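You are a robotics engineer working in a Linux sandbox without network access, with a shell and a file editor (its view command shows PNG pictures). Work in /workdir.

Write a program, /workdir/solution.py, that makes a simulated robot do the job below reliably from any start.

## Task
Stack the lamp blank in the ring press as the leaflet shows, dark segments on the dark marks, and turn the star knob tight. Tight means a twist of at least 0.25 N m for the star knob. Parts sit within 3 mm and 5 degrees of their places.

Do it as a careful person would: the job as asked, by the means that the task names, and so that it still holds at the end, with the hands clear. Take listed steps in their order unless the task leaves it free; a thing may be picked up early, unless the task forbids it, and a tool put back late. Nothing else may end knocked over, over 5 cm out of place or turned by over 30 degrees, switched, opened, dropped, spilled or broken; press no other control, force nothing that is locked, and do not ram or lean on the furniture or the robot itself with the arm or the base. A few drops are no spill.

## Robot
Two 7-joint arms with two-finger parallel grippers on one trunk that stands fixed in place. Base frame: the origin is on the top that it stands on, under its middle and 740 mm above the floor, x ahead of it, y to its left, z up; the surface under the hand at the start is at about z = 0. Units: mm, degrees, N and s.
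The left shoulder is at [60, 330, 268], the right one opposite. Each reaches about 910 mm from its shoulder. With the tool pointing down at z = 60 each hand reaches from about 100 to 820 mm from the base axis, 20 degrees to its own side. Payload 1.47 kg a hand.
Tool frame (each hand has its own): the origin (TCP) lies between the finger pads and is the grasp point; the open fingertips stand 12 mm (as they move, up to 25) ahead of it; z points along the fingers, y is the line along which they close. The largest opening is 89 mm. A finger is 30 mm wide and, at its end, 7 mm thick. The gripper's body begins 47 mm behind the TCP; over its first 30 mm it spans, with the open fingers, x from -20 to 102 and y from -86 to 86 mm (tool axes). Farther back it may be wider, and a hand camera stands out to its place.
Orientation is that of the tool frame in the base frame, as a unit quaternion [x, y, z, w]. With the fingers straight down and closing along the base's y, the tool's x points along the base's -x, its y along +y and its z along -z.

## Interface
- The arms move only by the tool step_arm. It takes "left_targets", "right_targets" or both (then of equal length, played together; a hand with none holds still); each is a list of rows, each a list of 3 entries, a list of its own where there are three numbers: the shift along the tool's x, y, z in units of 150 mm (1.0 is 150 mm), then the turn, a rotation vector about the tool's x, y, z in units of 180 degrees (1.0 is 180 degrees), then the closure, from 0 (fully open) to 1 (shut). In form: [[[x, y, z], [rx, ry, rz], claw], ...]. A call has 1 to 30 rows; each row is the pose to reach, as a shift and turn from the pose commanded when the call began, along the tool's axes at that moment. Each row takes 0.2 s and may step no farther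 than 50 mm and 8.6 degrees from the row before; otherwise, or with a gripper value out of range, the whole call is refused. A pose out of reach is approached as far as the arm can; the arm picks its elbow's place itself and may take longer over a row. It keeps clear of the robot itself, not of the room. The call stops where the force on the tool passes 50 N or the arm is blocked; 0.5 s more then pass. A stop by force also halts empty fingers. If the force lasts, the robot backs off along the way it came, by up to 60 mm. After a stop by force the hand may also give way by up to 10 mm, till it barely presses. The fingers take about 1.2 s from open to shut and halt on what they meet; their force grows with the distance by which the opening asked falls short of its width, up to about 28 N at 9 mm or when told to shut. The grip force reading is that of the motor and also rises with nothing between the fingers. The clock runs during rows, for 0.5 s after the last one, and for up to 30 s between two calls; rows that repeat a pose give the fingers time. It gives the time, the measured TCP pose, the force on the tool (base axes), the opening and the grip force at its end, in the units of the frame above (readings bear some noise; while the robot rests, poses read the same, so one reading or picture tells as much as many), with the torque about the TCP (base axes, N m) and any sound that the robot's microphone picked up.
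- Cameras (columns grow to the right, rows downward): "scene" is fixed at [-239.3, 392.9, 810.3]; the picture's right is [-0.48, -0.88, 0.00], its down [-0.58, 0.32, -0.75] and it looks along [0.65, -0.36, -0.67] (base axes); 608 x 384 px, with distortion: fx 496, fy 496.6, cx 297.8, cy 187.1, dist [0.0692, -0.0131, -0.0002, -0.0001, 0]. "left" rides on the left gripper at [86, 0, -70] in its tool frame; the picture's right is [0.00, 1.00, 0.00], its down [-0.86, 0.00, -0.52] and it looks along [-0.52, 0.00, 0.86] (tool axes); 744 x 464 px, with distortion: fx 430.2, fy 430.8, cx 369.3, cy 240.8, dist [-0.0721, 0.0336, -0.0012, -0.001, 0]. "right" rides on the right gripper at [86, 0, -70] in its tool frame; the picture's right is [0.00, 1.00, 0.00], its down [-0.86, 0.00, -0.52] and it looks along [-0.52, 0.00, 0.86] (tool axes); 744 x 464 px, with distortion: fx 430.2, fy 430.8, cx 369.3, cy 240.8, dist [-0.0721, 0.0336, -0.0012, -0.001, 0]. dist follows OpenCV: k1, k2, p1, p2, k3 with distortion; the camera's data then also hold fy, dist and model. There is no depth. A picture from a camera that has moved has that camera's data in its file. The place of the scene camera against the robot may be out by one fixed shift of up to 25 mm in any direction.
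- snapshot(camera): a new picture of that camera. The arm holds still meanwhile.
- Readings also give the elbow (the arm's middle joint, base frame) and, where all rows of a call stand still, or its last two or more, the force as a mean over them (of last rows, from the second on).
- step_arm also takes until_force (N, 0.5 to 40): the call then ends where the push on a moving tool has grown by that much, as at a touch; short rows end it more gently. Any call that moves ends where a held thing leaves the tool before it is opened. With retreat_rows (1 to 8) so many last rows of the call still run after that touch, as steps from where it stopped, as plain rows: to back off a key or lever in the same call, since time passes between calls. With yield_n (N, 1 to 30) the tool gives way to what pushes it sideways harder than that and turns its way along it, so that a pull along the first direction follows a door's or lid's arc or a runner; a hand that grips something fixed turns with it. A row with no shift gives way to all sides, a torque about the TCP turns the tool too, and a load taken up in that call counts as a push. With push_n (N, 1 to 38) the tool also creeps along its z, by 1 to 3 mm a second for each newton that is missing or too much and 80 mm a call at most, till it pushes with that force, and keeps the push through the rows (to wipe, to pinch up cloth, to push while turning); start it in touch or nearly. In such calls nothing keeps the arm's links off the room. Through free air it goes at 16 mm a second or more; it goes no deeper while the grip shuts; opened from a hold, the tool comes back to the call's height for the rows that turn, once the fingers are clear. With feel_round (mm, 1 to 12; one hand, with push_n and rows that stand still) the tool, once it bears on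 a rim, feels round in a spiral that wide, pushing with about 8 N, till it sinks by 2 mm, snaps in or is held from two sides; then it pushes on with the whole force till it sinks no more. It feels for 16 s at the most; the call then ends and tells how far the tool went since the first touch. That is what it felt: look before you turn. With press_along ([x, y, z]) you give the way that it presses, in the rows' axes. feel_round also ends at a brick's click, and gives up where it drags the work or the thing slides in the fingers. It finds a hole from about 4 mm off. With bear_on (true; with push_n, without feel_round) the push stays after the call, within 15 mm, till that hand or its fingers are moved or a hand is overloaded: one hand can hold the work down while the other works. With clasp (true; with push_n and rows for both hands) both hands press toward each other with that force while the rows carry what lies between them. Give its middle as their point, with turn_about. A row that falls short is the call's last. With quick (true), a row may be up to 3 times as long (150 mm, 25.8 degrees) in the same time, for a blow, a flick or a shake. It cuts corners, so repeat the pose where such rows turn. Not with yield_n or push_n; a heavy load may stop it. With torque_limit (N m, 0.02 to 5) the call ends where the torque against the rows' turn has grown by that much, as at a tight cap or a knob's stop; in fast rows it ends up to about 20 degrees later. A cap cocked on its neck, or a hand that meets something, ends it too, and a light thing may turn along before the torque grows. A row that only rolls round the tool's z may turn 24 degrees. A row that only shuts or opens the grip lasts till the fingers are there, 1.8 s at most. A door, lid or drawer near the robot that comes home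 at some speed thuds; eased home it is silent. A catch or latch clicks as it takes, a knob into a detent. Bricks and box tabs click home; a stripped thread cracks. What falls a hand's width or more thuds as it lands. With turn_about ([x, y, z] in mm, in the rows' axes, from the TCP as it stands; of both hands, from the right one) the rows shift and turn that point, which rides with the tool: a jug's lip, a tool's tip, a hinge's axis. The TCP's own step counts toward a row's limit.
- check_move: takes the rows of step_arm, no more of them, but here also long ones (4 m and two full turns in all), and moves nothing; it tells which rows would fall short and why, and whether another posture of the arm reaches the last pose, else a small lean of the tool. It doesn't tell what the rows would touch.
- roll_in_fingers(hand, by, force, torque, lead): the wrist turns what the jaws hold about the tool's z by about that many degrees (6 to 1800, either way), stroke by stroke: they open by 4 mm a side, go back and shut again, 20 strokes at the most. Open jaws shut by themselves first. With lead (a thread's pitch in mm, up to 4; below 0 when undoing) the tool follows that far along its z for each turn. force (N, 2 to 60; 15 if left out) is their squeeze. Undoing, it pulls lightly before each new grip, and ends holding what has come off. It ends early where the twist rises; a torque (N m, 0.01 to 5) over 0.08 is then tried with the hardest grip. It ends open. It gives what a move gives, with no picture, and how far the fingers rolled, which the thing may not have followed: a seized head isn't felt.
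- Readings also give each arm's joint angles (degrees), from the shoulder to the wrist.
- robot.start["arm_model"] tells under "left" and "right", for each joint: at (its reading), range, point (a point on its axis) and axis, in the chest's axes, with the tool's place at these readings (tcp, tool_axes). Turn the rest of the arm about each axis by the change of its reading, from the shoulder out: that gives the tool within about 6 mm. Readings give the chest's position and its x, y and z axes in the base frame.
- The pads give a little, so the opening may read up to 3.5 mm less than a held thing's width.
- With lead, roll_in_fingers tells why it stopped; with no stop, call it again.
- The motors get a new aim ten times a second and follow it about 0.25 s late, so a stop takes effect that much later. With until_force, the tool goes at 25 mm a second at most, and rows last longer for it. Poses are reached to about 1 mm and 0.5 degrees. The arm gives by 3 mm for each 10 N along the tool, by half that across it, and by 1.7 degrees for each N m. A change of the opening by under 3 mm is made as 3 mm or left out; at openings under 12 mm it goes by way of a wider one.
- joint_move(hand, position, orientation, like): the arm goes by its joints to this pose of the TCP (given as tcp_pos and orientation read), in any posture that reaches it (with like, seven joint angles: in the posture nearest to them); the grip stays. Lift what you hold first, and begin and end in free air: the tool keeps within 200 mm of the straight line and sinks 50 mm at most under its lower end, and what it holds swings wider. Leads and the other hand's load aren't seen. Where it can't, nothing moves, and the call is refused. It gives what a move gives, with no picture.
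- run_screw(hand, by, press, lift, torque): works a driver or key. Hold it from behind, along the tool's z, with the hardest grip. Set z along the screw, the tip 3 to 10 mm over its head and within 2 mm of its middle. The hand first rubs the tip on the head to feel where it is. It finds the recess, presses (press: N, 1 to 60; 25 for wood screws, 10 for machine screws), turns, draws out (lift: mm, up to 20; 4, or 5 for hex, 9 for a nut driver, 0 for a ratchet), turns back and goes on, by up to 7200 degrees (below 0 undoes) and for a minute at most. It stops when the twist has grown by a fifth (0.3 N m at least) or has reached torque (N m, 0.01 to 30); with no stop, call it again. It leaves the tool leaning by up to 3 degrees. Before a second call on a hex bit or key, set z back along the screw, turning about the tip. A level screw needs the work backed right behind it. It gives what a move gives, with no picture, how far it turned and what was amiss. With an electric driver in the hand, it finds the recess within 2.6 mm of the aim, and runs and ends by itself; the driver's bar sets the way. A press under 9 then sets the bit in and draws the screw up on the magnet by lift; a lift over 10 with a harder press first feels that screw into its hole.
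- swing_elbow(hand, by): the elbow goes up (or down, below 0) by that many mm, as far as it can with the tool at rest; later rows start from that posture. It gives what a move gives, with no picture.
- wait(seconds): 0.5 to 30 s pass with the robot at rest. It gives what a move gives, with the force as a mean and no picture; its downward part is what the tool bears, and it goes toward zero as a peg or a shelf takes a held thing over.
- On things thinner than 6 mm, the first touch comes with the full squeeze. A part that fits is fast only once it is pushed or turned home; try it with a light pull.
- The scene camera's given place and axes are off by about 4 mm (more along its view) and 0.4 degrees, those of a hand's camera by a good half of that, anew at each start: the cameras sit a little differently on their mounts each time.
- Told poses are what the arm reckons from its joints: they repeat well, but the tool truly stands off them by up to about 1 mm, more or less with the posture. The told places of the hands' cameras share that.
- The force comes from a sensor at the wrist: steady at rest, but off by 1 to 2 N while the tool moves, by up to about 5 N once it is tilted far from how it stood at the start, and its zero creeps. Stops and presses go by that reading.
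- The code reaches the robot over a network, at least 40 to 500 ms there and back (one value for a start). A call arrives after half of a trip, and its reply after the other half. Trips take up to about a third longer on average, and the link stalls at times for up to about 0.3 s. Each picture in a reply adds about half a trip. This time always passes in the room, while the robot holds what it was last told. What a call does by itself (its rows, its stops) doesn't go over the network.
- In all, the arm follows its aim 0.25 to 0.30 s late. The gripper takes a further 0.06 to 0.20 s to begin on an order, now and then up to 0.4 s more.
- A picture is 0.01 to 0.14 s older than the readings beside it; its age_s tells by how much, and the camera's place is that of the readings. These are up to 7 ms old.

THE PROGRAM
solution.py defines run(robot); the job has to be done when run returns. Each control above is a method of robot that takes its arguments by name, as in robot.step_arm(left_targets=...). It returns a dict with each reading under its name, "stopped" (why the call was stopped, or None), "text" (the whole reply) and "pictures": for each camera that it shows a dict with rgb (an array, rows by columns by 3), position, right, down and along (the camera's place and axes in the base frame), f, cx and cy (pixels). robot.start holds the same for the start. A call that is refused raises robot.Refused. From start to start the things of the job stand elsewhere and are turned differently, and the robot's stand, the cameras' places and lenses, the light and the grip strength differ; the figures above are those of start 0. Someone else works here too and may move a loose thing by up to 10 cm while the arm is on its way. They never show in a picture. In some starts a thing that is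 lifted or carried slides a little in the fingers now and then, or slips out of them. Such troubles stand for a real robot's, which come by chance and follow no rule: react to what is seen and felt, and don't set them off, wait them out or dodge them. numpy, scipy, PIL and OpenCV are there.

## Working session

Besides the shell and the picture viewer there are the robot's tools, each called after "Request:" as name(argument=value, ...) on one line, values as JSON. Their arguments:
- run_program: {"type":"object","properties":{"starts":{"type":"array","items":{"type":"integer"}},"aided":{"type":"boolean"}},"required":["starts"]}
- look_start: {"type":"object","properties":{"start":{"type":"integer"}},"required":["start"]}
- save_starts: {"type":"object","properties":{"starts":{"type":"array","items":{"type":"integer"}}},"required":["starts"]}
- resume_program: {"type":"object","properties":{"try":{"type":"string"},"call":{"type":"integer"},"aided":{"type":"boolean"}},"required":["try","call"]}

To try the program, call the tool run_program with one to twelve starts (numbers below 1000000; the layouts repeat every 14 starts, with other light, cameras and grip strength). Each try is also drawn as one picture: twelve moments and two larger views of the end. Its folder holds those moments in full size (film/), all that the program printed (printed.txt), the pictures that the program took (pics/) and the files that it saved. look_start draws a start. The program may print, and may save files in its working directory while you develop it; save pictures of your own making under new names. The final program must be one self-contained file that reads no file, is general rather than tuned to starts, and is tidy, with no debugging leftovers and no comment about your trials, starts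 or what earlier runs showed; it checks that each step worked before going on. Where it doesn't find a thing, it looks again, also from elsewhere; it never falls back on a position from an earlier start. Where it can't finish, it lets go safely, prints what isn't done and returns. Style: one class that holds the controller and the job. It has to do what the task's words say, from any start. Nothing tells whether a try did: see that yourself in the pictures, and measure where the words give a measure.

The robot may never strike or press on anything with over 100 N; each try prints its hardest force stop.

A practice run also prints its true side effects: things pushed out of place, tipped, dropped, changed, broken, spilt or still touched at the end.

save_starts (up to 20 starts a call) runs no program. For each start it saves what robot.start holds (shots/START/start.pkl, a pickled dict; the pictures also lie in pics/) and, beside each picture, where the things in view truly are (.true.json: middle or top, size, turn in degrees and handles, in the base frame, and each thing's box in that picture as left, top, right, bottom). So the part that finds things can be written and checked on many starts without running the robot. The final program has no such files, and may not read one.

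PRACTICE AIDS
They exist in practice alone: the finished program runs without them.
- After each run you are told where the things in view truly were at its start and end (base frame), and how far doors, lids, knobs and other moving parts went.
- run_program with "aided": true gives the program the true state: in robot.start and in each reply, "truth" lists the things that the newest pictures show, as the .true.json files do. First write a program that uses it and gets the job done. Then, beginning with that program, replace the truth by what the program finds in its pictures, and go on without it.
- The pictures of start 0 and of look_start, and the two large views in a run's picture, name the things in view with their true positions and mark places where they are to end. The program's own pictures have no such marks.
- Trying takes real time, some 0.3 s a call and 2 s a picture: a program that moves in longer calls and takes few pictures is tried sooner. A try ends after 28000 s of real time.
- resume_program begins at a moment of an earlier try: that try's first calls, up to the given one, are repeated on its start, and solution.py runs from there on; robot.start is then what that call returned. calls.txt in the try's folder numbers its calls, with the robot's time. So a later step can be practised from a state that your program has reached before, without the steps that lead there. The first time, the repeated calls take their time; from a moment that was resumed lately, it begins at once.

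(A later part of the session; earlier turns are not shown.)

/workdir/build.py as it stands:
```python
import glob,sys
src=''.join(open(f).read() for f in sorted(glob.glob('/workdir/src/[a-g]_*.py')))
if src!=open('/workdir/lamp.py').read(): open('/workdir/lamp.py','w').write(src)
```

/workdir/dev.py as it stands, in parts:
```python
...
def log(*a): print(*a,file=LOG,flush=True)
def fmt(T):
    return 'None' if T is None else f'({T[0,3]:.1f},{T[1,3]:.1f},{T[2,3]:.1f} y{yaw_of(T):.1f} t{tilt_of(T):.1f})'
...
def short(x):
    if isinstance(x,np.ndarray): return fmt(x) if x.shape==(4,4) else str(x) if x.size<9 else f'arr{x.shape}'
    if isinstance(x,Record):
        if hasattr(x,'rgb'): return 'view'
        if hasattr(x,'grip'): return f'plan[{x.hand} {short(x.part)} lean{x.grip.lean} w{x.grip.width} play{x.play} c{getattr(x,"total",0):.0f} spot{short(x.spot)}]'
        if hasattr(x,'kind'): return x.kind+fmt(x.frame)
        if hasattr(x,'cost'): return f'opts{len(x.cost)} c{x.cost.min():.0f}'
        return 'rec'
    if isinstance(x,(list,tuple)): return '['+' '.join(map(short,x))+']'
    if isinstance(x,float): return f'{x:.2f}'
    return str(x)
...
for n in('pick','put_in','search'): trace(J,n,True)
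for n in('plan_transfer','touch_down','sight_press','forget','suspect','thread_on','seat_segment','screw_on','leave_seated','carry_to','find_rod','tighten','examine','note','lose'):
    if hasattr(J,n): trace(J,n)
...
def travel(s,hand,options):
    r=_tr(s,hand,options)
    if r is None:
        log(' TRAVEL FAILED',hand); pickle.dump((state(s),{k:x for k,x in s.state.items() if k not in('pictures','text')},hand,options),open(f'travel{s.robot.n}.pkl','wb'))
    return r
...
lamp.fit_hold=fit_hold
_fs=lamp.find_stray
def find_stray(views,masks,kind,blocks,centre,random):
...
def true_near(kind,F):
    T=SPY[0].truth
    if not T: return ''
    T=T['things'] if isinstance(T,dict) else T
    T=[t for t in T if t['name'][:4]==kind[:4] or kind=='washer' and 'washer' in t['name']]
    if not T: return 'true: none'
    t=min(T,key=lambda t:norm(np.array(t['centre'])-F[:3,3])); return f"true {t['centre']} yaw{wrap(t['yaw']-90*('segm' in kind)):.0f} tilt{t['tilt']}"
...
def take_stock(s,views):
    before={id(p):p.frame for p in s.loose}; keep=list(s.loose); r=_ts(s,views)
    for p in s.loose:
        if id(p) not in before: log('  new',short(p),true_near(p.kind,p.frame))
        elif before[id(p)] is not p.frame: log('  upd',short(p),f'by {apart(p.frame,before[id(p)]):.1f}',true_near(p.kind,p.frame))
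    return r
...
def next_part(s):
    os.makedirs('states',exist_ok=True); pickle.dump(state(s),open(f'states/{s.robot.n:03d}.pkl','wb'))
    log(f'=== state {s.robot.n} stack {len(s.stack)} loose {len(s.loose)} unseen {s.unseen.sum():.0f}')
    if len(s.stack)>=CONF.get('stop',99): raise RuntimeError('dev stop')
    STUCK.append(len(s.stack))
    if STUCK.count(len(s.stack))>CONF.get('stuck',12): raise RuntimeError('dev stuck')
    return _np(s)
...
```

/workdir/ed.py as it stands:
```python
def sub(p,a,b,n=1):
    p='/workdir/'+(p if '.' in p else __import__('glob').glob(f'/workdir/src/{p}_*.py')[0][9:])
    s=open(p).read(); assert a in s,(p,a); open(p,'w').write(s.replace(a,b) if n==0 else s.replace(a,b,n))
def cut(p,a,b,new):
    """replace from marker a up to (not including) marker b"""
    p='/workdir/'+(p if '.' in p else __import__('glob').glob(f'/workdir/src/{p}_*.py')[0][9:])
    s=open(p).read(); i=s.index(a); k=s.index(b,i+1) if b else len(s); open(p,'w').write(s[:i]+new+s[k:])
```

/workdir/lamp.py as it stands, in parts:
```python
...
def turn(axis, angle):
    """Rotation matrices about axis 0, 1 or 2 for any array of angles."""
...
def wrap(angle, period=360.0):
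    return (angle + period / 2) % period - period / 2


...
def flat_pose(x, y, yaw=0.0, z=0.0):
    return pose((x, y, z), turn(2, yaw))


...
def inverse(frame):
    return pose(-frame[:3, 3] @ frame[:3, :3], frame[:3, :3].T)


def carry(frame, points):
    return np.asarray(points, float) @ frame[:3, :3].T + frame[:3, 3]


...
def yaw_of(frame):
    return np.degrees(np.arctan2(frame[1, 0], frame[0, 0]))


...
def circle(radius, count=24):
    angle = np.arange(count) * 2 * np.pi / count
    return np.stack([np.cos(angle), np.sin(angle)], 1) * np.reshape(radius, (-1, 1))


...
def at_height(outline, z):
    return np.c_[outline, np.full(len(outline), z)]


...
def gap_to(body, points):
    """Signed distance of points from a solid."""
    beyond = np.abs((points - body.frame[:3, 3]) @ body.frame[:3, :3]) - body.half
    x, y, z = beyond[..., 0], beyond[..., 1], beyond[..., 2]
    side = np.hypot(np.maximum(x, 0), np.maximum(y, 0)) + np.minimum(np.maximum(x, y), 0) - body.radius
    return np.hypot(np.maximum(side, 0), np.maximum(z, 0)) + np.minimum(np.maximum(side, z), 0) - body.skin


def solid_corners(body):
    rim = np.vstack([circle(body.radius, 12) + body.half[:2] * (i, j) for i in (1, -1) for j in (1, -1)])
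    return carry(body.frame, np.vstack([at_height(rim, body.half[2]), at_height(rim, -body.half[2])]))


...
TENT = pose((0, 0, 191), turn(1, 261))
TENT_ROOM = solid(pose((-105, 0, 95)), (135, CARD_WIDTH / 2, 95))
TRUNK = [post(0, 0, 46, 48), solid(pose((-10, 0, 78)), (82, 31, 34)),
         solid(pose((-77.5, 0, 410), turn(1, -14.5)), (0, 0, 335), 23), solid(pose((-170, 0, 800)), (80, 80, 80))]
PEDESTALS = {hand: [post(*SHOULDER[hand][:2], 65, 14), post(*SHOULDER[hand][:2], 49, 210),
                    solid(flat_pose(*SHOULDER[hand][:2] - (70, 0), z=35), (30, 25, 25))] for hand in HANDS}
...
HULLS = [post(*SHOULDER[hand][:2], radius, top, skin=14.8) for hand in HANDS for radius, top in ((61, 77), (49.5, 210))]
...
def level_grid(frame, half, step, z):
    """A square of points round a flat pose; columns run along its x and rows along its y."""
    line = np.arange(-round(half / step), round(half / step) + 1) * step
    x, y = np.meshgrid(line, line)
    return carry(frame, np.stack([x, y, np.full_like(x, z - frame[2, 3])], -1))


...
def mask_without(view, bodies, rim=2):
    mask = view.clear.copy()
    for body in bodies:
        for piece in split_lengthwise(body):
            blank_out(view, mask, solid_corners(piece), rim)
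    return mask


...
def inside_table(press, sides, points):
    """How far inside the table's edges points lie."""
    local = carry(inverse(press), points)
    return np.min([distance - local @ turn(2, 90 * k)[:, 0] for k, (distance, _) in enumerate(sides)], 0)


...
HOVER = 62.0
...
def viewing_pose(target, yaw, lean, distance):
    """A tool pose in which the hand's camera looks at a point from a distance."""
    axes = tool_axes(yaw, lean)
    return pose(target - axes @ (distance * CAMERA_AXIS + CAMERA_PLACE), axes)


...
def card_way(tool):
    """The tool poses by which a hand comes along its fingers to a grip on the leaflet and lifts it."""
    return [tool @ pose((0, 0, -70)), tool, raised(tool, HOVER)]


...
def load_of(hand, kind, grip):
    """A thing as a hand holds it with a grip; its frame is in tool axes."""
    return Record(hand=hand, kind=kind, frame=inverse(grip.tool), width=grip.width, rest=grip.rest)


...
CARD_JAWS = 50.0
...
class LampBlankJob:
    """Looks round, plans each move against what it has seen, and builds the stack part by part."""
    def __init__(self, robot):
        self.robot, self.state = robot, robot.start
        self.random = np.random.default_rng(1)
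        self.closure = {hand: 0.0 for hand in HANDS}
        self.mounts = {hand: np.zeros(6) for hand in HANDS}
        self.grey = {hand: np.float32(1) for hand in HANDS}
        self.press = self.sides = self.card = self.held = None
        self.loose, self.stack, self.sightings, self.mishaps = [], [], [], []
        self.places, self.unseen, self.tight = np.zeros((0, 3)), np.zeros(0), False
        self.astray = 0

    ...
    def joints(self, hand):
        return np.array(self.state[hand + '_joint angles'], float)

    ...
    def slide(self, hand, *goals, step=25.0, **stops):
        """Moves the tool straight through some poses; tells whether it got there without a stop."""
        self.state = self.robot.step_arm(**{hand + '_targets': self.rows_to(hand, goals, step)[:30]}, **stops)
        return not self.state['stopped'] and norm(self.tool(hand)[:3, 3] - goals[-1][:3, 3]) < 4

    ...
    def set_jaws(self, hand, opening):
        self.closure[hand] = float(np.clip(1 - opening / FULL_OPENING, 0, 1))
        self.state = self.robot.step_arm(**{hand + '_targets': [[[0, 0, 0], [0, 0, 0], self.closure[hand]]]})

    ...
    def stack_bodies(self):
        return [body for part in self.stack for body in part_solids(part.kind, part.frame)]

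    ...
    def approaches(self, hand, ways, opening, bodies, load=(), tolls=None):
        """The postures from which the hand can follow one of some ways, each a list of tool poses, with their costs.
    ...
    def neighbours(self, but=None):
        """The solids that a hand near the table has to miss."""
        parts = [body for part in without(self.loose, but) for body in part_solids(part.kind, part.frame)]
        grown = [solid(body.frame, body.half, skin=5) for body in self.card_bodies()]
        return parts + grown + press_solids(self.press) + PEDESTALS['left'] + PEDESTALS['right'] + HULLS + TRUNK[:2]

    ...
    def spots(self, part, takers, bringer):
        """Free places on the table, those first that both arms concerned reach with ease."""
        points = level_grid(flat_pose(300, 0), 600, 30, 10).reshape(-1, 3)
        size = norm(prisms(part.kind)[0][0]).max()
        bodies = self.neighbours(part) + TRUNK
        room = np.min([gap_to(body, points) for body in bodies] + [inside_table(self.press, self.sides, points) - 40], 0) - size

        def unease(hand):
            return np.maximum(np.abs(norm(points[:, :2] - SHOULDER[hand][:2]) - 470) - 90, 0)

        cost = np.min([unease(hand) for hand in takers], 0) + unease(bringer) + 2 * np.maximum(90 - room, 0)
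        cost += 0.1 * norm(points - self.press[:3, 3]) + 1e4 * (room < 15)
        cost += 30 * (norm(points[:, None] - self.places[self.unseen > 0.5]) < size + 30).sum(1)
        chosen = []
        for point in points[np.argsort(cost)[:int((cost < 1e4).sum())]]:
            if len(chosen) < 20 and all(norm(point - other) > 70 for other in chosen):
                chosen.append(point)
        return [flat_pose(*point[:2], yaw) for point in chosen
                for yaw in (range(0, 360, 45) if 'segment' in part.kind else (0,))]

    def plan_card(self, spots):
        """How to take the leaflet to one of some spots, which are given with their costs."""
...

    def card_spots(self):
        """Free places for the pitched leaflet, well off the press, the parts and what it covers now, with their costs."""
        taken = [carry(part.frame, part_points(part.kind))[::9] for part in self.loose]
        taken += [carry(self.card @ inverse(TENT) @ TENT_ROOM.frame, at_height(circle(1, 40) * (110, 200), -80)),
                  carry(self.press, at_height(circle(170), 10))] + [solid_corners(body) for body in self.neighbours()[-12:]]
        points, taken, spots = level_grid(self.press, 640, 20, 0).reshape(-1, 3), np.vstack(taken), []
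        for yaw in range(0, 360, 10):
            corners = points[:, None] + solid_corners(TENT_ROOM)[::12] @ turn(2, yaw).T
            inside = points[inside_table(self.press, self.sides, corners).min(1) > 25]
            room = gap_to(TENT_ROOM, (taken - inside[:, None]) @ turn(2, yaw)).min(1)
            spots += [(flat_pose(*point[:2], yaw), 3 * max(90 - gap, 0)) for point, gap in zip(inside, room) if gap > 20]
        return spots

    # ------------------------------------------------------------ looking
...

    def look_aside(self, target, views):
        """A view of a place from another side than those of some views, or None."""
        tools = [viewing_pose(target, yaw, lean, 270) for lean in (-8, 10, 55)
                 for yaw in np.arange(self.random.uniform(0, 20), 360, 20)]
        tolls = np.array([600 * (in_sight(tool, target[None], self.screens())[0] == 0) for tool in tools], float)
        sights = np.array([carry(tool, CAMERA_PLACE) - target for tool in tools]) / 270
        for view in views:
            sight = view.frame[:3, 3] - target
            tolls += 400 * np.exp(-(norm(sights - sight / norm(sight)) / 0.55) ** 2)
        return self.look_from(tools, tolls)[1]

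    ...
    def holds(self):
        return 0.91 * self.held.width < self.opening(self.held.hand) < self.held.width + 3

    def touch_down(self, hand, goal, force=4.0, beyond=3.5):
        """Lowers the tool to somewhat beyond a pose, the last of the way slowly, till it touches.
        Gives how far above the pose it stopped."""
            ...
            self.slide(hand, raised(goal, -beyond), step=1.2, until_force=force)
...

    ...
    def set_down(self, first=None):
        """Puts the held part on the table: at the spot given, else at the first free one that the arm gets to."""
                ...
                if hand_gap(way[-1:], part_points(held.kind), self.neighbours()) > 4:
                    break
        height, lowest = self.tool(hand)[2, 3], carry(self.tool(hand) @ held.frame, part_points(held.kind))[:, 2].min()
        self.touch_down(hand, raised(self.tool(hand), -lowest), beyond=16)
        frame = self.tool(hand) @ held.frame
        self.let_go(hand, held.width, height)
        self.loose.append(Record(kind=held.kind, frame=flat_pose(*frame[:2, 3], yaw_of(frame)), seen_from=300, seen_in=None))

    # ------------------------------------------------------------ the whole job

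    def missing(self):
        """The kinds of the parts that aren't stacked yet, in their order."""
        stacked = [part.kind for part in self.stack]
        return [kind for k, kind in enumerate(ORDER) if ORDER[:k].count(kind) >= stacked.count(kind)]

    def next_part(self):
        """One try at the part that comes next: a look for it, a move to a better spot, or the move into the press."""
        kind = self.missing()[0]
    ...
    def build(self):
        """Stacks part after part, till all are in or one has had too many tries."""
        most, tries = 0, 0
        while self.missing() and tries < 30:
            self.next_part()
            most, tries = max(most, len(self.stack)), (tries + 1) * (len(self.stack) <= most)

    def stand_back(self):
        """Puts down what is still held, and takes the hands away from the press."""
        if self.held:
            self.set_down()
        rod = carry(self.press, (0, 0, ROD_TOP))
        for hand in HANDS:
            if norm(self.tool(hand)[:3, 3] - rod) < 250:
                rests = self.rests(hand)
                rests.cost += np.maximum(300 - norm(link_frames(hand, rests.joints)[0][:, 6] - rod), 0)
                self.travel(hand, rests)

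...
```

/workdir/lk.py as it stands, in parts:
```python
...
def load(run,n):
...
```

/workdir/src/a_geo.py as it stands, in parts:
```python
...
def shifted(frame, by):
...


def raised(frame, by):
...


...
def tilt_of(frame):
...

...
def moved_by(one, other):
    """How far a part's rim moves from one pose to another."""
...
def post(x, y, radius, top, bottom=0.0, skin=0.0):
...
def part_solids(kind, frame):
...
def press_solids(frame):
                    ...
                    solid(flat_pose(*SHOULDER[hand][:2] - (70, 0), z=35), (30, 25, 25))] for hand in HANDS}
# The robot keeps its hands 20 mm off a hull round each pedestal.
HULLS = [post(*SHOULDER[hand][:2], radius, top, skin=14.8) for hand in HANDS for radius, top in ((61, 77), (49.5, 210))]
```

```bash
cd /workdir && cat > /tmp/e1.py <<'E'
from ed import *
cut('f',"    def card_spots(self):",None,'''    def card_spots(self):
        """Free places for the pitched leaflet, off the press, the parts and what it covers now, with their costs."""
        rims = [carry(self.card @ inverse(TENT) @ TENT_ROOM.frame, at_height(circle(1) * TENT_ROOM.half[:2], 0)),
                carry(self.press, at_height(circle(170), 0))] + [solid_corners(body) for body in self.neighbours()]
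        taken, spots = at_height(np.unique(np.vstack(rims)[:, :2].round(), axis=0), 10), []
        points = level_grid(self.press, 630, 30, 0).reshape(-1, 3)
        for yaw in range(0, 360, 15):
            corners = points[:, None] + solid_corners(TENT_ROOM) @ turn(2, yaw).T
            inside = points[inside_table(self.press, self.sides, corners).min(1) > 25]
            room = gap_to(TENT_ROOM, (taken - inside[:, None]) @ turn(2, yaw)).min(1)
            spots += [(flat_pose(*point[:2], yaw), 3 * max(90 - gap, 0)) for point, gap in zip(inside, room) if gap > 15]
        return spots
''')
E
PYTHONPATH=.:$PYTHONPATH python3 /tmp/e1.py && python3 build.py && python3 t4.py 2>&1 | cut -c1-200; cat > t32.py <<'E'
import pickle,time,sys
import numpy as np
from lamp import *
np.set_printoptions(precision=1,suppress=True,linewidth=200)
st=pickle.load(open('shots/3/start.pkl','rb'))
j=LampBlankJob(Record(start=st)); vars(j).update(pickle.load(open('st/014.pkl','rb')))
t=time.time(); S=j.card_spots(); print(len(S),time.time()-t)
import collections
for yaw in range(-180,180,15):
    s=[(f[:2,3],c) for f,c in S if abs(wrap(yaw_of(f)-yaw))<1]
    if s: print(yaw,len(s),min(s,key=lambda x:x[1]))
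t=time.time(); p=j.plan_card(S); print(time.time()-t)
if p:
    i=p.put.cost.argmin(); T=p.ways[p.put.index[i]][1]; C=T@inverse(p.grip.tool)@inverse(TENT)
    print(p.hand,p.total,p.cost.min(),p.put.cost.min(),'tool',(j.card@p.grip.tool)[:3,2:].T,'->',T[:3,2:].T,'spot',C[:3,3],yaw_of(C),S[p.put.index[i]][1],p.put.joints[i])
E
python3 t32.py
```

```text
0 [ 421.27 -337.6   132.35] 83.6 0.0 [([420.0, -339.0, 133.0], 174.0)] [(651, True), (360, False), (651, False), (540, True)] [1.7 0.2]
1 [ 541.38 -401.79  132.35] 160.6 0.0 [] [(648, False), (540, True), (651, True), (360, False)] [1.7 0.2]
2 [ 497.99 -209.1   132.35] 129.0 0.0 [([499.0, -210.0, 133.0], -141.0)] [(651, True), (360, False), (651, False), (540, True)] [1.9 0.2]
3 [614.08 -50.13 107.42] -2.5 104.0 [([633.0, -52.0, 87.0], -95.0)] [(654, True), (360, False), (651, False), (540, True)] [1.9 0.1]
4 [ 421.7  -340.32  132.35] 89.8 0.0 [([421.0, -342.0, 133.0], 180.0)] [(651, True), (360, False), (651, False), (543, True)] [1.8 0.2]
5 [ 392.6  -355.75  132.35] 90.2 0.0 [([393.0, -357.0, 133.0], -180.0)] [(648, True), (363, False), (651, False), (540, True)] [2.  0.2]
6 [680.78 167.03 132.35] 179.7 0.0 [([682.0, 167.0, 133.0], -90.0)] [(651, False), (540, True), (651, True), (360, False)] [1.8 0.2]
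7 [613.02 268.8  132.35] -89.8 0.0 [([614.0, 271.0, 133.0], 0.0)] [(651, True), (537, True), (648, True), (360, False)] [1.9 0.2]
8 [604.77 152.6  132.35] 176.7 0.0 [([606.0, 152.0, 133.0], -94.0)] [(651, False), (540, True), (651, True), (357, False)] [2.  0.2]
9 [ 438.99 -336.76  132.35] 85.0 0.0 [([438.0, -338.0, 133.0], 175.0)] [(639, True), (360, False), (651, False), (540, True)] [1.9 0.2]
10 [ 448.62 -338.02  132.35] 96.1 0.0 [([449.0, -338.0, 133.0], -174.0)] [(645, True), (360, False), (651, False), (540, True)] [1.9 0.2]
11 [ 365.14 -353.02  132.35] 94.1 0.0 [([368.0, -355.0, 133.0], -176.0)] [(645, True), (360, False), (651, False), (537, True)] [1.9 0.2]
12 [566.99 320.57 132.35] -85.1 0.0 [([566.0, 322.0, 133.0], 5.0)] [(651, True), (537, True), (651, True), (363, False)] [1.8 0.2]
13 [ 399.96 -306.41  132.35] 90.5 0.0 [([402.0, -308.0, 133.0], -179.0)] [(639, True), (360, False), (654, False), (537, True)] [1.9 0.2]
0 0.4584658145904541
0.40540051460266113
```

```bash
cd /workdir && cat > /tmp/e1.py <<'E'
from ed import *
cut('f',"    def card_spots(self):",None,'''    def card_spots(self):
        """Places for the pitched leaflet with their costs: off the press, the parts and what hasn't been seen."""
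        bodies = [body for part in self.loose for body in part_solids(part.kind, part.frame)] + FOOTINGS
        rims = np.vstack([solid_corners(body) for body in bodies + [post(*self.press[:2, 3], 170, 10)]])
        taken = at_height(np.unique(rims[:, :2].round(), axis=0), 10)
        points, spots = level_grid(self.press, 630, 30, 0).reshape(-1, 3), []
        for yaw in range(0, 360, 15):
            corners = points[:, None] + solid_corners(TENT_ROOM) @ turn(2, yaw).T
            inside = points[inside_table(self.press, self.sides, corners).min(1) > 25]
            room, cover = (gap_to(TENT_ROOM, (others - inside[:, None]) @ turn(2, yaw)) for others in (taken, self.places))
            costs = 3 * np.maximum(90 - room.min(1), 0) + 4 * (cover < 40) @ self.unseen.clip(0, 1)
            spots += [(flat_pose(*point[:2], yaw), cost) for point, cost, gap in zip(inside, costs, room.min(1)) if gap > 15]
        return sorted(spots, key=lambda spot: spot[1])[:300]
''')
sub('a',"# The robot keeps its hands 20 mm","FOOTINGS = PEDESTALS['left'] + PEDESTALS['right'] + TRUNK[:2]\n# The robot keeps its hands 20 mm")
sub('f',"PEDESTALS['left'] + PEDESTALS['right'] + HULLS + TRUNK[:2]","FOOTINGS + HULLS")
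E
PYTHONPATH=.:$PYTHONPATH python3 /tmp/e1.py && python3 build.py && python3 t32.py; grep -n "PEDESTALS\['left'\]" src/*.py
```

```text
297 1.0002491474151611
-180 18 (array([ 770.6, -246.5]), np.float64(290.526345643211))
-165 6 (array([ 740.6, -246.4]), np.float64(452.3548223700071))
-150 2 (array([ 680.6, -246.3]), np.float64(634.4453356241572))
-135 4 (array([ 710.6, -276.4]), np.float64(577.5401287643549))
-120 5 (array([ 710.5, -306.4]), np.float64(576.0486070825928))
-105 15 (array([ 770.5, -366.5]), np.float64(456.4915501212416))
-90 40 (array([ 800.4, -426.5]), np.float64(437.3815624805162))
-75 25 (array([ 800.5, -366.5]), np.float64(455.479380286156))
-60 11 (array([ 830.5, -306.5]), np.float64(501.7198294846979))
-45 7 (array([ 770.6, -276.5]), np.float64(615.7459324805557))
-30 5 (array([ 860.6, -246.6]), np.float64(627.1195388005299))
-15 12 (array([ 950.6, -246.7]), np.float64(469.7021505085414))
0 18 (array([ 980.6, -246.7]), np.float64(289.6540595501517))
15 5 (array([ 950.7, -186.7]), np.float64(444.2050324995486))
30 3 (array([ 860.8, -156.6]), np.float64(609.4307755115108))
45 4 (array([ 860.8, -126.6]), np.float64(577.2539345172731))
60 6 (array([ 830.8, -126.5]), np.float64(530.2937309927032))
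75 8 (array([ 800.8, -156.5]), np.float64(565.1141811842451))
90 40 (array([ 800.7, -216.5]), np.float64(437.3815624805162))
105 27 (array([ 770.8, -126.5]), np.float64(419.11005518844996))
120 11 (array([ 710.8, -126.4]), np.float64(521.598759870914))
135 6 (array([ 620.8, -126.2]), np.float64(622.1414255417608))
150 8 (array([ 710.8, -156.4]), np.float64(584.4225946048919))
165 11 (array([ 740.7, -186.4]), np.float64(497.85633358885786))
19.194363355636597
left 436.44387917706155 391.13393052831907 348.2668330355977 tool [[  0.4  -0.8  -0.5]
 [605.6 147.5 161.6]] -> [[  0.5  -0.7  -0.4]
 [835.8 -49.5 142.7]] spot [ 770.6 -246.5    0. ] 180.0 290.526345643211 [-132.   -79.2  105.8   52.3  133.3   55.4   42. ]
src/a_geo.py:327:FOOTINGS = PEDESTALS['left'] + PEDESTALS['right'] + TRUNK[:2]
src/b_vis.py:80:    view.clear = mask_without(view, TRUNK + PEDESTALS['left'] + PEDESTALS['right'], 4)
src/g_work.py:54:        bodies = [solid(rod.frame, rod.half, 30)] + self.card_bodies() + PEDESTALS['left'] + PEDESTALS['right'] + TRUNK
src/g_work.py:123:        return TRUNK + PEDESTALS['left'] + PEDESTALS['right'] + self.card_bodies() + self.stack_bodies()
```

```bash
cd /workdir && cat > /tmp/e1.py <<'E'
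from ed import *
sub('a',"FOOTINGS = PEDESTALS['left'] + PEDESTALS['right'] + TRUNK[:2]","FIXTURES = PEDESTALS['left'] + PEDESTALS['right'] + TRUNK")
sub('f',"FOOTINGS + HULLS","FIXTURES + HULLS")
sub('f',"+ FOOTINGS\n","+ FIXTURES\n")
sub('f',"bodies = self.neighbours(part) + TRUNK\n","bodies = self.neighbours(part)\n")
sub('b',"TRUNK + PEDESTALS['left'] + PEDESTALS['right']","FIXTURES")
sub('g',"PEDESTALS['left'] + PEDESTALS['right'] + TRUNK","FIXTURES")
sub('g',"TRUNK + PEDESTALS['left'] + PEDESTALS['right']","FIXTURES")
sub('g',"""    # ------------------------------------------------------------ the whole job
""","""    # ------------------------------------------------------------ a leaflet that has fallen over the work

    def sight_card(self):
        \"\"\"Looks from two sides where the leaflet lies.\"\"\"
        target, views = carry(self.card @ inverse(TENT), TENT_ROOM.frame[:3, 3]), []
        for _ in range(2):
            views += filter(None, [self.look_aside(target, views, 480)])
        masks = [mask_without(view, press_solids(self.press) + self.stack_bodies()) for view in views]
        found = find_card(views, masks) if views else None
        self.card = self.card if found is None else found
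        return views

    def move_card(self, spots):
        \"\"\"Takes the leaflet by a side edge to the best of some spots; tells whether it lies at one of them.\"\"\"
        plan = self.plan_card(spots)
        if plan is None:
            return False
        hand, tool = plan.hand, self.card @ plan.grip.tool
        self.set_jaws(hand, CARD_JAWS)
        if self.travel(hand, plan) is None:
            return False
        if self.slide(hand, tool, step=4, until_force=5):
            self.set_jaws(hand, 0)
            self.held = load_of(hand, 'leaflet', plan.grip)
        if self.held and self.holds():
            self.card = None
            self.slide(hand, raised(tool, HOVER), step=5)
            index = self.travel(hand, plan.put)
            if index is None:
                self.travel(hand, self.approaches(hand, [[raised(tool, HOVER)]], 0, []))
            self.touch_down(hand, tool if index is None else plan.ways[plan.put.index[index]][1], beyond=8)
            self.card = self.tool(hand) @ self.held.frame
        self.held = None
        self.set_jaws(hand, CARD_JAWS)
        self.slide(hand, card_way(self.tool(hand))[0], step=12)
        self.sight_card()
        return min(moved_by(self.card, spot @ TENT) for spot, _ in spots) < 20

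    def park_card(self):
        \"\"\"Moves a leaflet that lies pitched to where it covers little, and looks at what lay under it.\"\"\"
        if self.card is None or tilt_of(self.card) < 45:
            return
        was = self.card @ inverse(TENT)
        self.card_home = was if self.card_home is None else self.card_home
        any(self.move_card(self.card_spots()) for _ in range(3))
        view = self.look_aside(carry(was, TENT_ROOM.frame[:3, 3] * (1, 1, 0)), [], 400)
        if view:
            self.take_stock([view])

    def return_card(self):
        \"\"\"Puts a leaflet that was moved back as it lay, but just clear of the stack; tells whether it lies so.\"\"\"
        if self.card_home is None:
            return True
        spots = [(shifted(self.card_home, (x, y, 0)), 0) for x, y in np.vstack([circle(20, 12), (0, 0)])]
        spot = max(spots, key=lambda spot: min(gap_to(TENT_ROOM, carry(inverse(spot[0]), self.press[:3, 3])), 120))
        return moved_by(self.card, spot[0] @ TENT) < 20 or any(self.move_card([spot]) for _ in range(3))

    # ------------------------------------------------------------ the whole job
""")
sub('g','''    def look_aside(self, target, views):
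        """A view of a place from another side than those of some views, or None."""
        tools = [viewing_pose(target, yaw, lean, 270)''','''    def look_aside(self, target, views, distance=270):
        """A view of a place from another side than those of some views, or None."""
        tools = [viewing_pose(target, yaw, lean, distance)''')
sub('g',"for tool in tools]) / 270","for tool in tools]) / distance")
sub('g',"""        while self.missing() and tries < 30:
            self.next_part()
""","""        while self.missing() and tries < 30:
            if tries % 10 == 9 or not (tries or most):
                self.park_card()
            self.next_part()
""")
sub('g',"""        \"\"\"Puts down what is still held, and takes the hands away from the press.\"\"\"
        if self.held:
            self.set_down()
""","""        \"\"\"Puts down what is still held, puts the leaflet back and takes the hands away from the press.\"\"\"
        if self.held:
            self.set_down()
        if not self.return_card():
            print('Not done: the leaflet is not back where it lay.')
""")
sub('f',"self.press = self.sides = self.card = self.held = None","self.press = self.sides = self.card = self.card_home = self.held = None")
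sub('dev.py',"'examine','note','lose'):","'examine','note','lose','move_card','return_card'):")
sub('dev.py',"    if isinstance(x,(list,tuple)): return","    if isinstance(x,(list,tuple)) and len(x)>12: return f'list{len(x)}'\n    if isinstance(x,(list,tuple)): return")
sub('dev.py',"_fs=lamp.find_stray","""_fc=lamp.find_card
def find_card(views,masks):
    F=_fc(views,masks); log(' find_card',len(views),None if F is None else fmt(F@inverse(TENT)),'was',None if JOB[0].card is None else fmt(JOB[0].card@inverse(TENT)),None if F is None else carry(F,(-96.5,0,132.5)),true_near('leaflet',F) if F is not None else ''); return F
lamp.find_card=find_card
_fs=lamp.find_stray""")
E
PYTHONPATH=.:$PYTHONPATH python3 /tmp/e1.py && python3 build.py && echo '{}' > conf.json; python3 -c "import lamp"
```

```text
(no output)
```

Request:
run_program(starts=[3,17,71,79,81], aided=true)

```text
start 3: the program ran to its end; ended at 1009 s after 519 calls; force stops 0; side effects: none; picture: runs/037_start3/film.png
truly, at the start (base frame, mm): dark segment middle [589.0, 152.0, 13.0], turned -39.0 degrees; pale segment middle [223.0, 1.0, 13.0], turned -7.0 degrees; dark segment middle [840.0, 77.0, 13.0], turned 23.0 degrees; pale segment middle [33.0, 121.0, 13.0], turned 54.0 degrees; dark segment middle [683.0, 337.0, 13.0], turned 138.0 degrees; pale segment middle [-105.0, 172.0, 13.0], turned -3.0 degrees; dark segment middle [807.0, 263.0, 13.0], turned -7.0 degrees; pale segment middle [257.0, 199.0, 13.0], turned -61.0 degrees; shoulder disc middle [630.0, -58.0, 18.0], turned -115.0 degrees; large neck ring middle [120.0, 61.0, 10.0], turned 68.0 degrees; middle neck ring middle [307.0, -123.0, 10.0], turned 53.0 degrees; small neck ring middle [213.0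, 119.0, 10.0], turned 39.0 degrees; thick washer middle [205.0, -67.0, 5.0], turned 41.0 degrees; leaflet middle [633.0, -52.0, 87.0], turned -95.0 degrees
truly, at the end (base frame, mm): pale segment middle [453.0, 12.0, 31.0], turned 45.0 degrees; dark segment middle [410.0, 115.0, 31.0], turned 180.0 degrees; pale segment middle [452.0, 97.0, 31.0], turned 135.0 degrees; dark segment middle [410.0, -6.0, 31.0], turned 0.0 degrees; pale segment middle [368.0, 12.0, 31.0], turned -45.0 degrees; dark segment middle [471.0, 55.0, 31.0], turned 90.0 degrees; shoulder disc middle [410.0, 55.0, 62.0], turned -55.0 degrees; large neck ring middle [411.0, 55.0, 90.0], turned 31.0 degrees; middle neck ring middle [410.0, 54.0, 110.0], turned 73.0 degrees; small neck ring middle [410.0, 55.0, 130.0], turned 39.0 degrees; thick washer middle [410.0, 55.0, 144.0], turned 2.0 degrees; star knob middle [410.0, 55.0, 164.0], turned 2.0 degrees; leaflet middle [658.0, -54.0, 84.0], turned -95.0 degrees
Done.
stack 14 real 1081

start 17: the program ran to its end; ended at 454 s after 228 calls; force stops 0; side effects: none; picture: runs/037_start17/film.png
truly, at the start (base frame, mm): dark segment middle [589.0, 152.0, 13.0], turned -39.0 degrees; pale segment middle [223.0, 1.0, 13.0], turned -7.0 degrees; dark segment middle [840.0, 77.0, 13.0], turned 23.0 degrees; pale segment middle [33.0, 121.0, 13.0], turned 54.0 degrees; dark segment middle [683.0, 337.0, 13.0], turned 138.0 degrees; pale segment middle [-105.0, 172.0, 13.0], turned -3.0 degrees; dark segment middle [807.0, 263.0, 13.0], turned -7.0 degrees; pale segment middle [257.0, 199.0, 13.0], turned -61.0 degrees; shoulder disc middle [630.0, -58.0, 18.0], turned -115.0 degrees; large neck ring middle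 [120.0, 61.0, 10.0], turned 68.0 degrees; middle neck ring middle [307.0, -123.0, 10.0], turned 53.0 degrees; small neck ring middle [213.0, 119.0, 10.0], turned 39.0 degrees; thick washer middle [205.0, -67.0, 5.0], turned 41.0 degrees; star knob middle [683.0, 103.0, 15.0], turned 158.0 degrees; leaflet middle [633.0, -52.0, 87.0], turned -95.0 degrees
truly, at the end (base frame, mm): dark segment middle [410.0, -5.0, 31.0], turned 0.0 degrees; pale segment middle [223.0, 1.0, 13.0], turned -7.0 degrees; dark segment middle [840.0, 77.0, 13.0], turned 23.0 degrees; pale segment middle [33.0, 121.0, 13.0], turned 54.0 degrees; dark segment middle [469.0, 54.0, 31.0], turned 90.0 degrees; pale segment middle [-105.0, 172.0, 13.0], turned -3.0 degrees; dark segment middle [410.0, 115.0, 31.0], turned -180.0 degrees; pale segment middle [257.0, 199.0, 13.0], turned -61.0 degrees; shoulder disc middle [630.0, -58.0, 18.0], turned -115.0 degrees; large neck ring middle [120.0, 61.0, 10.0], turned 68.0 degrees; middle neck ring middle [307.0, -123.0, 10.0], turned 53.0 degrees; small neck ring middle [213.0, 119.0, 10.0], turned 39.0 degrees; thick washer middle [205.0, -67.0, 5.0], turned 41.0 degrees; star knob middle [683.0, 103.0, 15.0], turned 158.0 degrees; scrap tray middle [-605.0, 65.0, 18.0], turned 180.0 degrees
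stack 3 real 515

start 71: the simulator could not run this start; take another

start 79: the program ran to its end; ended at 956 s after 484 calls; force stops 0; side effects: none; picture: runs/037_start79/film.png
truly, at the start (base frame, mm): dark segment middle [852.0, 283.0, 13.0], turned -82.0 degrees; pale segment middle [278.0, -38.0, 13.0], turned -33.0 degrees; dark segment middle [536.0, -166.0, 13.0], turned 133.0 degrees; pale segment middle [439.0, -85.0, 13.0], turned 10.0 degrees; dark segment middle [491.0, 210.0, 13.0], turned -157.0 degrees; pale segment middle [148.0, -116.0, 13.0], turned 134.0 degrees; dark segment middle [727.0, 64.0, 13.0], turned 14.0 degrees; pale segment middle [86.0, 140.0, 13.0], turned -172.0 degrees; shoulder disc middle [705.0, -80.0, 18.0], turned -18.0 degrees; large neck ring middle [413.0, -166.0, 10.0], turned -50.0 degrees; middle neck ring middle [392.0, 192.0, 10.0], turned -47.0 degrees; small neck ring middle [348.0, 289.0, 10.0], turned -6.0 degrees; thick washer middle [177.0, 156.0, 5.0], turned -131.0 degrees; star knob middle [897.0, 87.0, 15.0], turned 79.0 degrees; leaflet middle [439.0, -338.0, 133.0], turned 175.0 degrees
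truly, at the end (base frame, mm): pale segment middle [418.0, 98.0, 31.0], turned -135.0 degrees; dark segment middle [461.0, 115.0, 31.0], turned -180.0 degrees; dark segment middle [400.0, 55.0, 31.0], turned -90.0 degrees; pale segment middle [417.0, 13.0, 31.0], turned -45.0 degrees; pale segment middle [502.0, 97.0, 31.0], turned 135.0 degrees; shoulder disc middle [460.0, 55.0, 62.0], turned 47.0 degrees; large neck ring middle [460.0, 56.0, 90.0], turned 30.0 degrees; middle neck ring middle [460.0, 54.0, 110.0], turned -48.0 degrees; small neck ring middle [460.0, 55.0, 130.0], turned 55.0 degrees; thick washer middle [460.0, 55.0, 144.0], turned -60.0 degrees; star knob middle [460.0, 55.0, 164.0], turned -169.0 degrees; leaflet middle [439.0, -338.0, 133.0], turned 175.0 degrees
Done.
stack 14 real 1009

start 81: the program ran to its end; ended at 1026 s after 507 calls; force stops 0; side effects: none; picture: runs/037_start81/film.png
truly, at the start (base frame, mm): dark segment middle [658.0, 98.0, 13.0], turned 169.0 degrees; pale segment middle [168.0, 293.0, 13.0], turned -19.0 degrees; dark segment middle [717.0, 197.0, 13.0], turned 149.0 degrees; pale segment middle [274.0, 81.0, 13.0], turned -84.0 degrees; dark segment middle [766.0, 123.0, 13.0], turned -161.0 degrees; pale segment middle [431.0, 269.0, 13.0], turned 58.0 degrees; dark segment middle [921.0, 197.0, 13.0], turned 80.0 degrees; pale segment middle [121.0, 23.0, 13.0], turned -44.0 degrees; shoulder disc middle [657.0, -54.0, 18.0], turned 99.0 degrees; large neck ring middle [436.0, -89.0, 10.0], turned 132.0 degrees; middle neck ring middle [558.0, 211.0, 10.0], turned 2.0 degrees; small neck ring middle [317.0, 293.0, 10.0], turned -128.0 degrees; thick washer middle [334.0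, -127.0, 5.0], turned 89.0 degrees; star knob middle [805.0, -109.0, 15.0], turned 118.0 degrees; leaflet middle [368.0, -355.0, 133.0], turned -176.0 degrees
truly, at the end (base frame, mm): dark segment middle [459.0, 115.0, 31.0], turned 180.0 degrees; pale segment middle [501.0, 97.0, 31.0], turned 135.0 degrees; dark segment middle [520.0, 55.0, 31.0], turned 90.0 degrees; dark segment middle [460.0, -5.0, 31.0], turned 0.0 degrees; dark segment middle [400.0, 55.0, 31.0], turned -90.0 degrees; pale segment middle [418.0, 13.0, 31.0], turned -45.0 degrees; shoulder disc middle [460.0, 55.0, 62.0], turned 142.0 degrees; large neck ring middle [459.0, 54.0, 90.0], turned 152.0 degrees; middle neck ring middle [459.0, 55.0, 110.0], turned 3.0 degrees; small neck ring middle [460.0, 55.0, 130.0], turned 152.0 degrees; thick washer middle [460.0, 55.0, 144.0], turned 131.0 degrees; star knob middle [460.0, 55.0, 164.0], turned -85.0 degrees
Done.
stack 14 real 1233
```

```bash
cd /workdir
cat ev.py | head -40; python3 ev.py 037_start17 | cut -c1-220 | tail -70
```

```text
"""notable events in logs: python3 ev.py 024 [024_start2 ...]"""
import sys,glob,re,numpy as np
for pat in sys.argv[1:]:
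  for d in sorted(glob.glob(f'/workdir/runs/{pat}*' if '_' not in pat else f'/workdir/runs/{pat}')):
    out=[]; st='-'; n=0
    for l in open(d+'/log.txt'):
        m=re.match(r'=== state (\d+) stack (\d+)',l)
        if m: st=m[2]
        m=re.match(r'  #(\d+)',l)
        if m: n=m[1]
        e=None
        if l.startswith('search'): e='search'
        elif 'feel_round' in l: e='feel'+(re.search(r'touch: (\[.*?\])',l)[1].replace(' ','') if 'touch: ' in l else '')
        elif re.match(r' (pick|seat_segment|thread_on|screw_on|leave_seated|tighten).*-> False',l): e=l.split('[')[0].split()[0]+'-FAIL'
        elif 'TRAVEL FAILED' in l: e='travel-FAIL'
        elif 'REFUSED' in l: e='refused'
        elif l.startswith(' forget'): e='forget:'+l[8:].split('(')[0]
        elif l.startswith('   NEAR'): e='near'+l.split()[1]+l.split()[2]
        elif 'leant' in l or 'blocked' in l: e='LEANT:'+l[l.index(' g'):][7:90].strip()
        elif 'sound' in l or 'thud' in l or 'left the' in l: e='SOUND:'+l[l.index(' g'):][7:110].strip()
        elif l.startswith(' fit_hold change'):
            if 'None' in l: e='hold?'
            else:
                v=np.array(l[l.index('[')+1:l.index(']')].split(),float)
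                if np.linalg.norm(v[:3])>3 or abs(v[4])>1: e='slid(%.0f,%.0f,%.0fdeg)'%(v[0],v[2],v[4])
        elif l.startswith('pick') and 'spotNone' not in l: e='fetch'
        elif l.startswith('  upd') and float(re.search(r' by ([\d.]+)',l)[1])>8: e='moved%s:%s'%(re.search(r' by ([\d.]+)',l)[1],l[6:].split('(')[0])
        elif l.startswith(' plan_transfer') and '-> None' in l: e='NOPLAN'
        elif l.startswith('CHAOS'): e='DROP'
        elif l.startswith(' examine'): e='ex:'+l[l.index('->')+3:].strip().replace(' segment','').replace(' ring','')
        elif l.startswith('Traceback'): e='CRASH'
        elif l.startswith('END'): e=l.strip()
        if e and not (out and out[-1].split(' ',1)[1][:4]==e[:4]=='near'): out.append(f's{st}#{n} {e}')
    print(d.split('/')[-1],'; '.join(out)[:1800])
037_start17 s0#52 slid(-4,2,-2deg); s3#116 search; s3#119 ex:None; s3#119 search; s3#134 ex:None [11s]; s3#134 search; s3#139 ex:None [10s]; s3#139 search; s3#146 ex:None [13s]; s3#146 search; s3#150 ex:None; s3#150 sear
```

View /workdir/runs/037_start17/film.png

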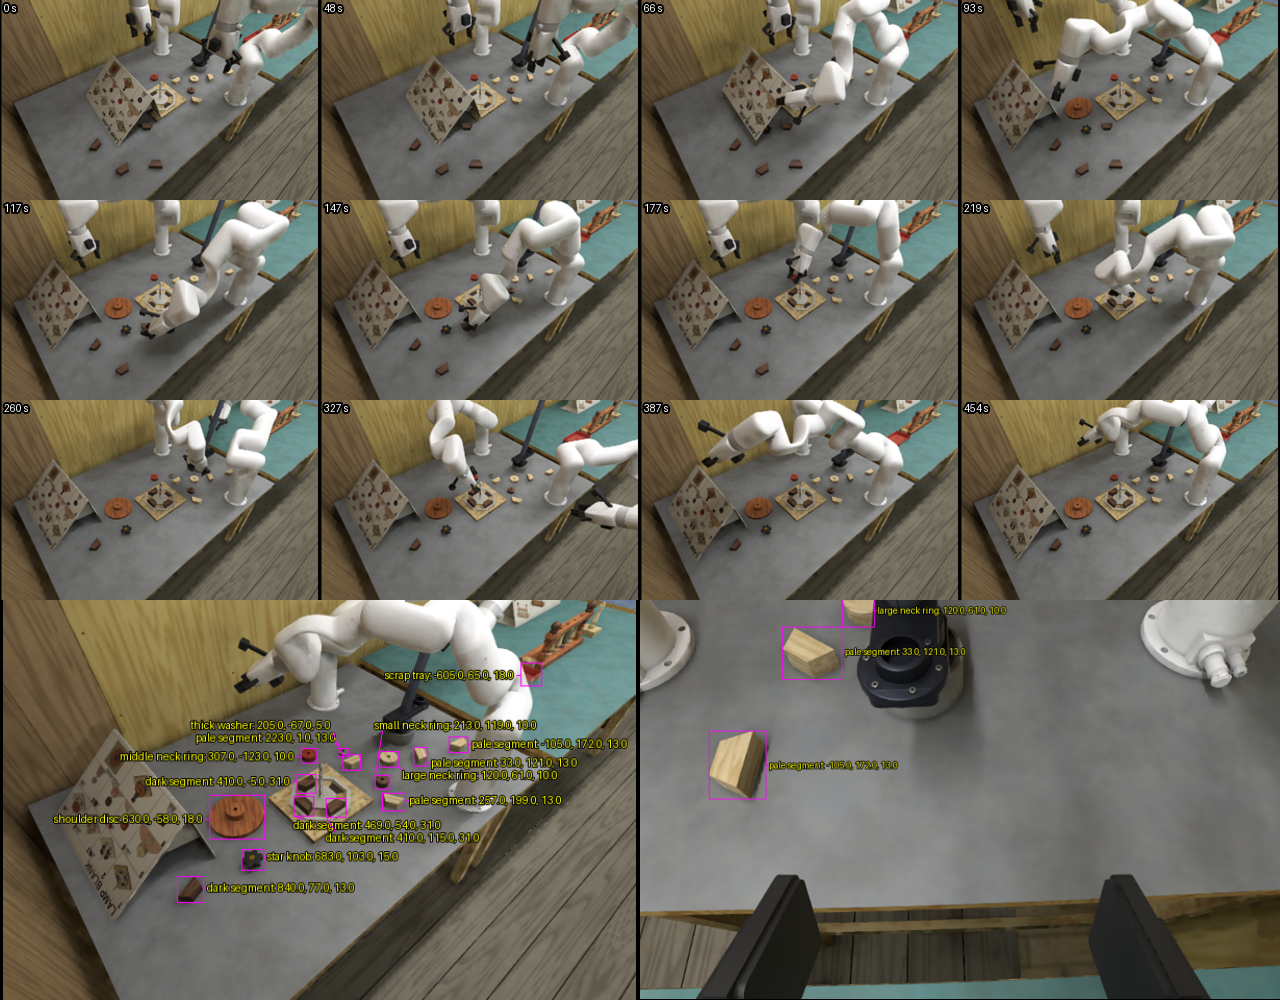

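```bash
cd /workdir && grep -nE "find_card|move_card|^  new|forget|upd dark|=== state|^search| look " runs/037_start17/log.txt | grep -v "look_round" | cut -c1-210 | head -90; grep -E "find_card|move_card|return_card" runs/037_start3/log.txt | cut -c1-250
```

```text
15: find_card 8 (510.4,-41.1,22.4 y175.1 t5.1) was None [632.  -50.8  86.9] true [633.0, -52.0, 87.0] yaw-95 tilt104
16:  new small ring(846.6,77.9,-0.0 y0.0 t0.0) true [213.0, 119.0, 10.0] yaw39 tilt0
17:  new dark segment(809.2,267.2,-0.0 y-96.3 t0.0) true [807.0, 263.0, 13.0] yaw-97 tilt0
18:  new dark segment(683.1,336.8,-0.0 y48.0 t0.0) true [683.0, 337.0, 13.0] yaw48 tilt0
19:  new dark segment(589.3,151.7,0.0 y-128.5 t0.0) true [589.0, 152.0, 13.0] yaw-129 tilt0
20:  new star knob(684.2,102.2,-0.0 y37.8 t0.0) true [683.0, 103.0, 15.0] yaw158 tilt0
21:  new pale segment(-107.7,169.3,0.0 y-92.6 t0.0) true [-105.0, 172.0, 13.0] yaw-93 tilt0
22:  new pale segment(32.5,119.0,0.0 y-36.2 t0.0) true [33.0, 121.0, 13.0] yaw-36 tilt0
23:  new large ring(118.9,60.1,0.0 y1.8 t0.0) true [120.0, 61.0, 10.0] yaw68 tilt0
24:  new small ring(212.5,117.2,0.0 y-0.0 t0.0) true [213.0, 119.0, 10.0] yaw39 tilt0
25:  new pale segment(222.6,1.1,0.0 y-97.4 t0.0) true [223.0, 1.0, 13.0] yaw-97 tilt0
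26:  new pale segment(257.0,197.9,0.0 y-151.0 t0.0) true [257.0, 199.0, 13.0] yaw-151 tilt0
27:  new washer(204.6,-67.0,0.0 y-0.0 t0.0) true [205.0, -67.0, 5.0] yaw41 tilt0
28:  new middle ring(307.3,-122.9,0.0 y-0.0 t0.0) true [307.0, -123.0, 10.0] yaw53 tilt0
51:  #36 look left by look_from
54:  #39 look right by look_from
55: find_card 2 (772.1,-245.3,3.7 y179.9 t0.7) was (772.2,-245.2,-0.4 y179.9 t0.6) [ 888.4 -244.7   77.9] true [891.0, -245.0, 76.0] yaw-90 tilt99
56: move_card[list300] -> True [91s]
60:  #43 look right by look_from
61:  new shoulder disc(630.7,-57.3,-0.0 y0.8 t0.0) true [630.0, -58.0, 18.0] yaw-115 tilt0
62:=== state 43 stack 0 loose 14 unseen 414
68:  #47 look left by pick
69:  upd dark segment(807.4,261.6,-0.0 y-97.6 t0.0) by 6.0 true [807.0, 263.0, 13.0] yaw-97 tilt0
70:  upd dark segment(683.1,335.5,0.0 y47.9 t0.0) by 1.2 true [683.0, 337.0, 13.0] yaw48 tilt0
75:  #52 look left by check_hold
84:  #57 look left by check_hold
97:  #65 look left by leave_seated
102:=== state 66 stack 1 loose 13 unseen 408
107:  #69 look left by pick
108:  upd dark segment(588.9,151.5,0.0 y-129.3 t0.0) by 0.5 true [589.0, 152.0, 13.0] yaw-129 tilt0
114:  #74 look left by check_hold
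124:  #80 look left by check_hold
137:  #88 look left by leave_seated
142:=== state 89 stack 2 loose 12 unseen 403
150:  #95 look left by pick
151:  upd dark segment(806.8,261.5,-0.0 y-96.4 t0.0) by 0.6 true [807.0, 263.0, 13.0] yaw-97 tilt0
156:  #100 look left by check_hold
167:  #107 look left by check_hold
180:  #115 look left by leave_seated
185:=== state 116 stack 3 loose 11 unseen 392
186:search(dark segment) real275
189:  #119 look right by look_from
193:=== state 119 stack 3 loose 11 unseen 332
194:search(dark segment) real283
205:  #130 look left by look_from
212:  #134 look right by look_from
216:=== state 134 stack 3 loose 11 unseen 259
217:search(dark segment) real320
220:  #137 look right by look_from
226:  #139 look right by look_from
230:=== state 139 stack 3 loose 11 unseen 246
231:search(dark segment) real336
235:  #143 look left by look_from
240:  #146 look right by look_from
244:=== state 146 stack 3 loose 11 unseen 208
245:search(dark segment) real357
249:  #150 look right by look_from
253:=== state 150 stack 3 loose 11 unseen 185
254:search(dark segment) real366
258:  #154 look right by look_from
264:  #157 look right by look_from
268:=== state 157 stack 3 loose 11 unseen 177
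269:search(dark segment) real385
275:  #163 look left by look_from
279:=== state 163 stack 3 loose 11 unseen 168
280:search(dark segment) real395
289:  #172 look right by look_from
293:=== state 172 stack 3 loose 11 unseen 127
294:search(dark segment) real410
298:  #176 look left by look_from
322:  #196 look left by look_from
333:  #206 look right by look_from
334: find_card 2 (772.7,-184.5,3.4 y179.8 t0.4) was (769.9,-185.9,0.9 y179.8 t0.6) [ 888.  -184.6   79.1] true [890.0, -185.0, 76.0] yaw-90 tilt99
335: move_card[list64] -> True [52s]
338:  #209 look right by look_from
339:=== state 209 stack 3 loose 11 unseen 112
340:search(dark segment) real474
350:  #218 look right by look_from
354:=== state 218 stack 3 loose 11 unseen 102
355:search(dark segment) real491
359:  #222 look left by look_from
365:  #225 look left by look_from
369:=== state 225 stack 3 loose 11 unseen 99
370:search(dark segment) real507
373:  #228 look left by look_from
377:=== state 228 stack 3 loose 11 unseen 93
 find_card 8 (510.6,-41.7,24.9 y174.7 t5.1) was None [632.1 -52.7  89.3] true [633.0, -52.0, 87.0] yaw-95 tilt104
 find_card 2 (772.8,-247.8,3.8 y-179.6 t0.4) was (769.5,-248.8,2.8 y179.6 t0.6) [ 888.  -246.7   79.5] true [891.0, -247.0, 76.0] yaw-90 tilt99
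 move_card[list300] -> True [95s]
 find_card 2 (537.4,-45.5,13.7 y175.0 t3.0) was (531.4,-41.1,19.6 y174.4 t4.2) [656.5 -55.   82.6] true [658.0, -54.0, 84.0] yaw-95 tilt103
 move_card[[[(530.6,-41.7,24.9 y174.7 t5.1) 0]]] -> True [45s]
 return_card[] -> True [45s]
```

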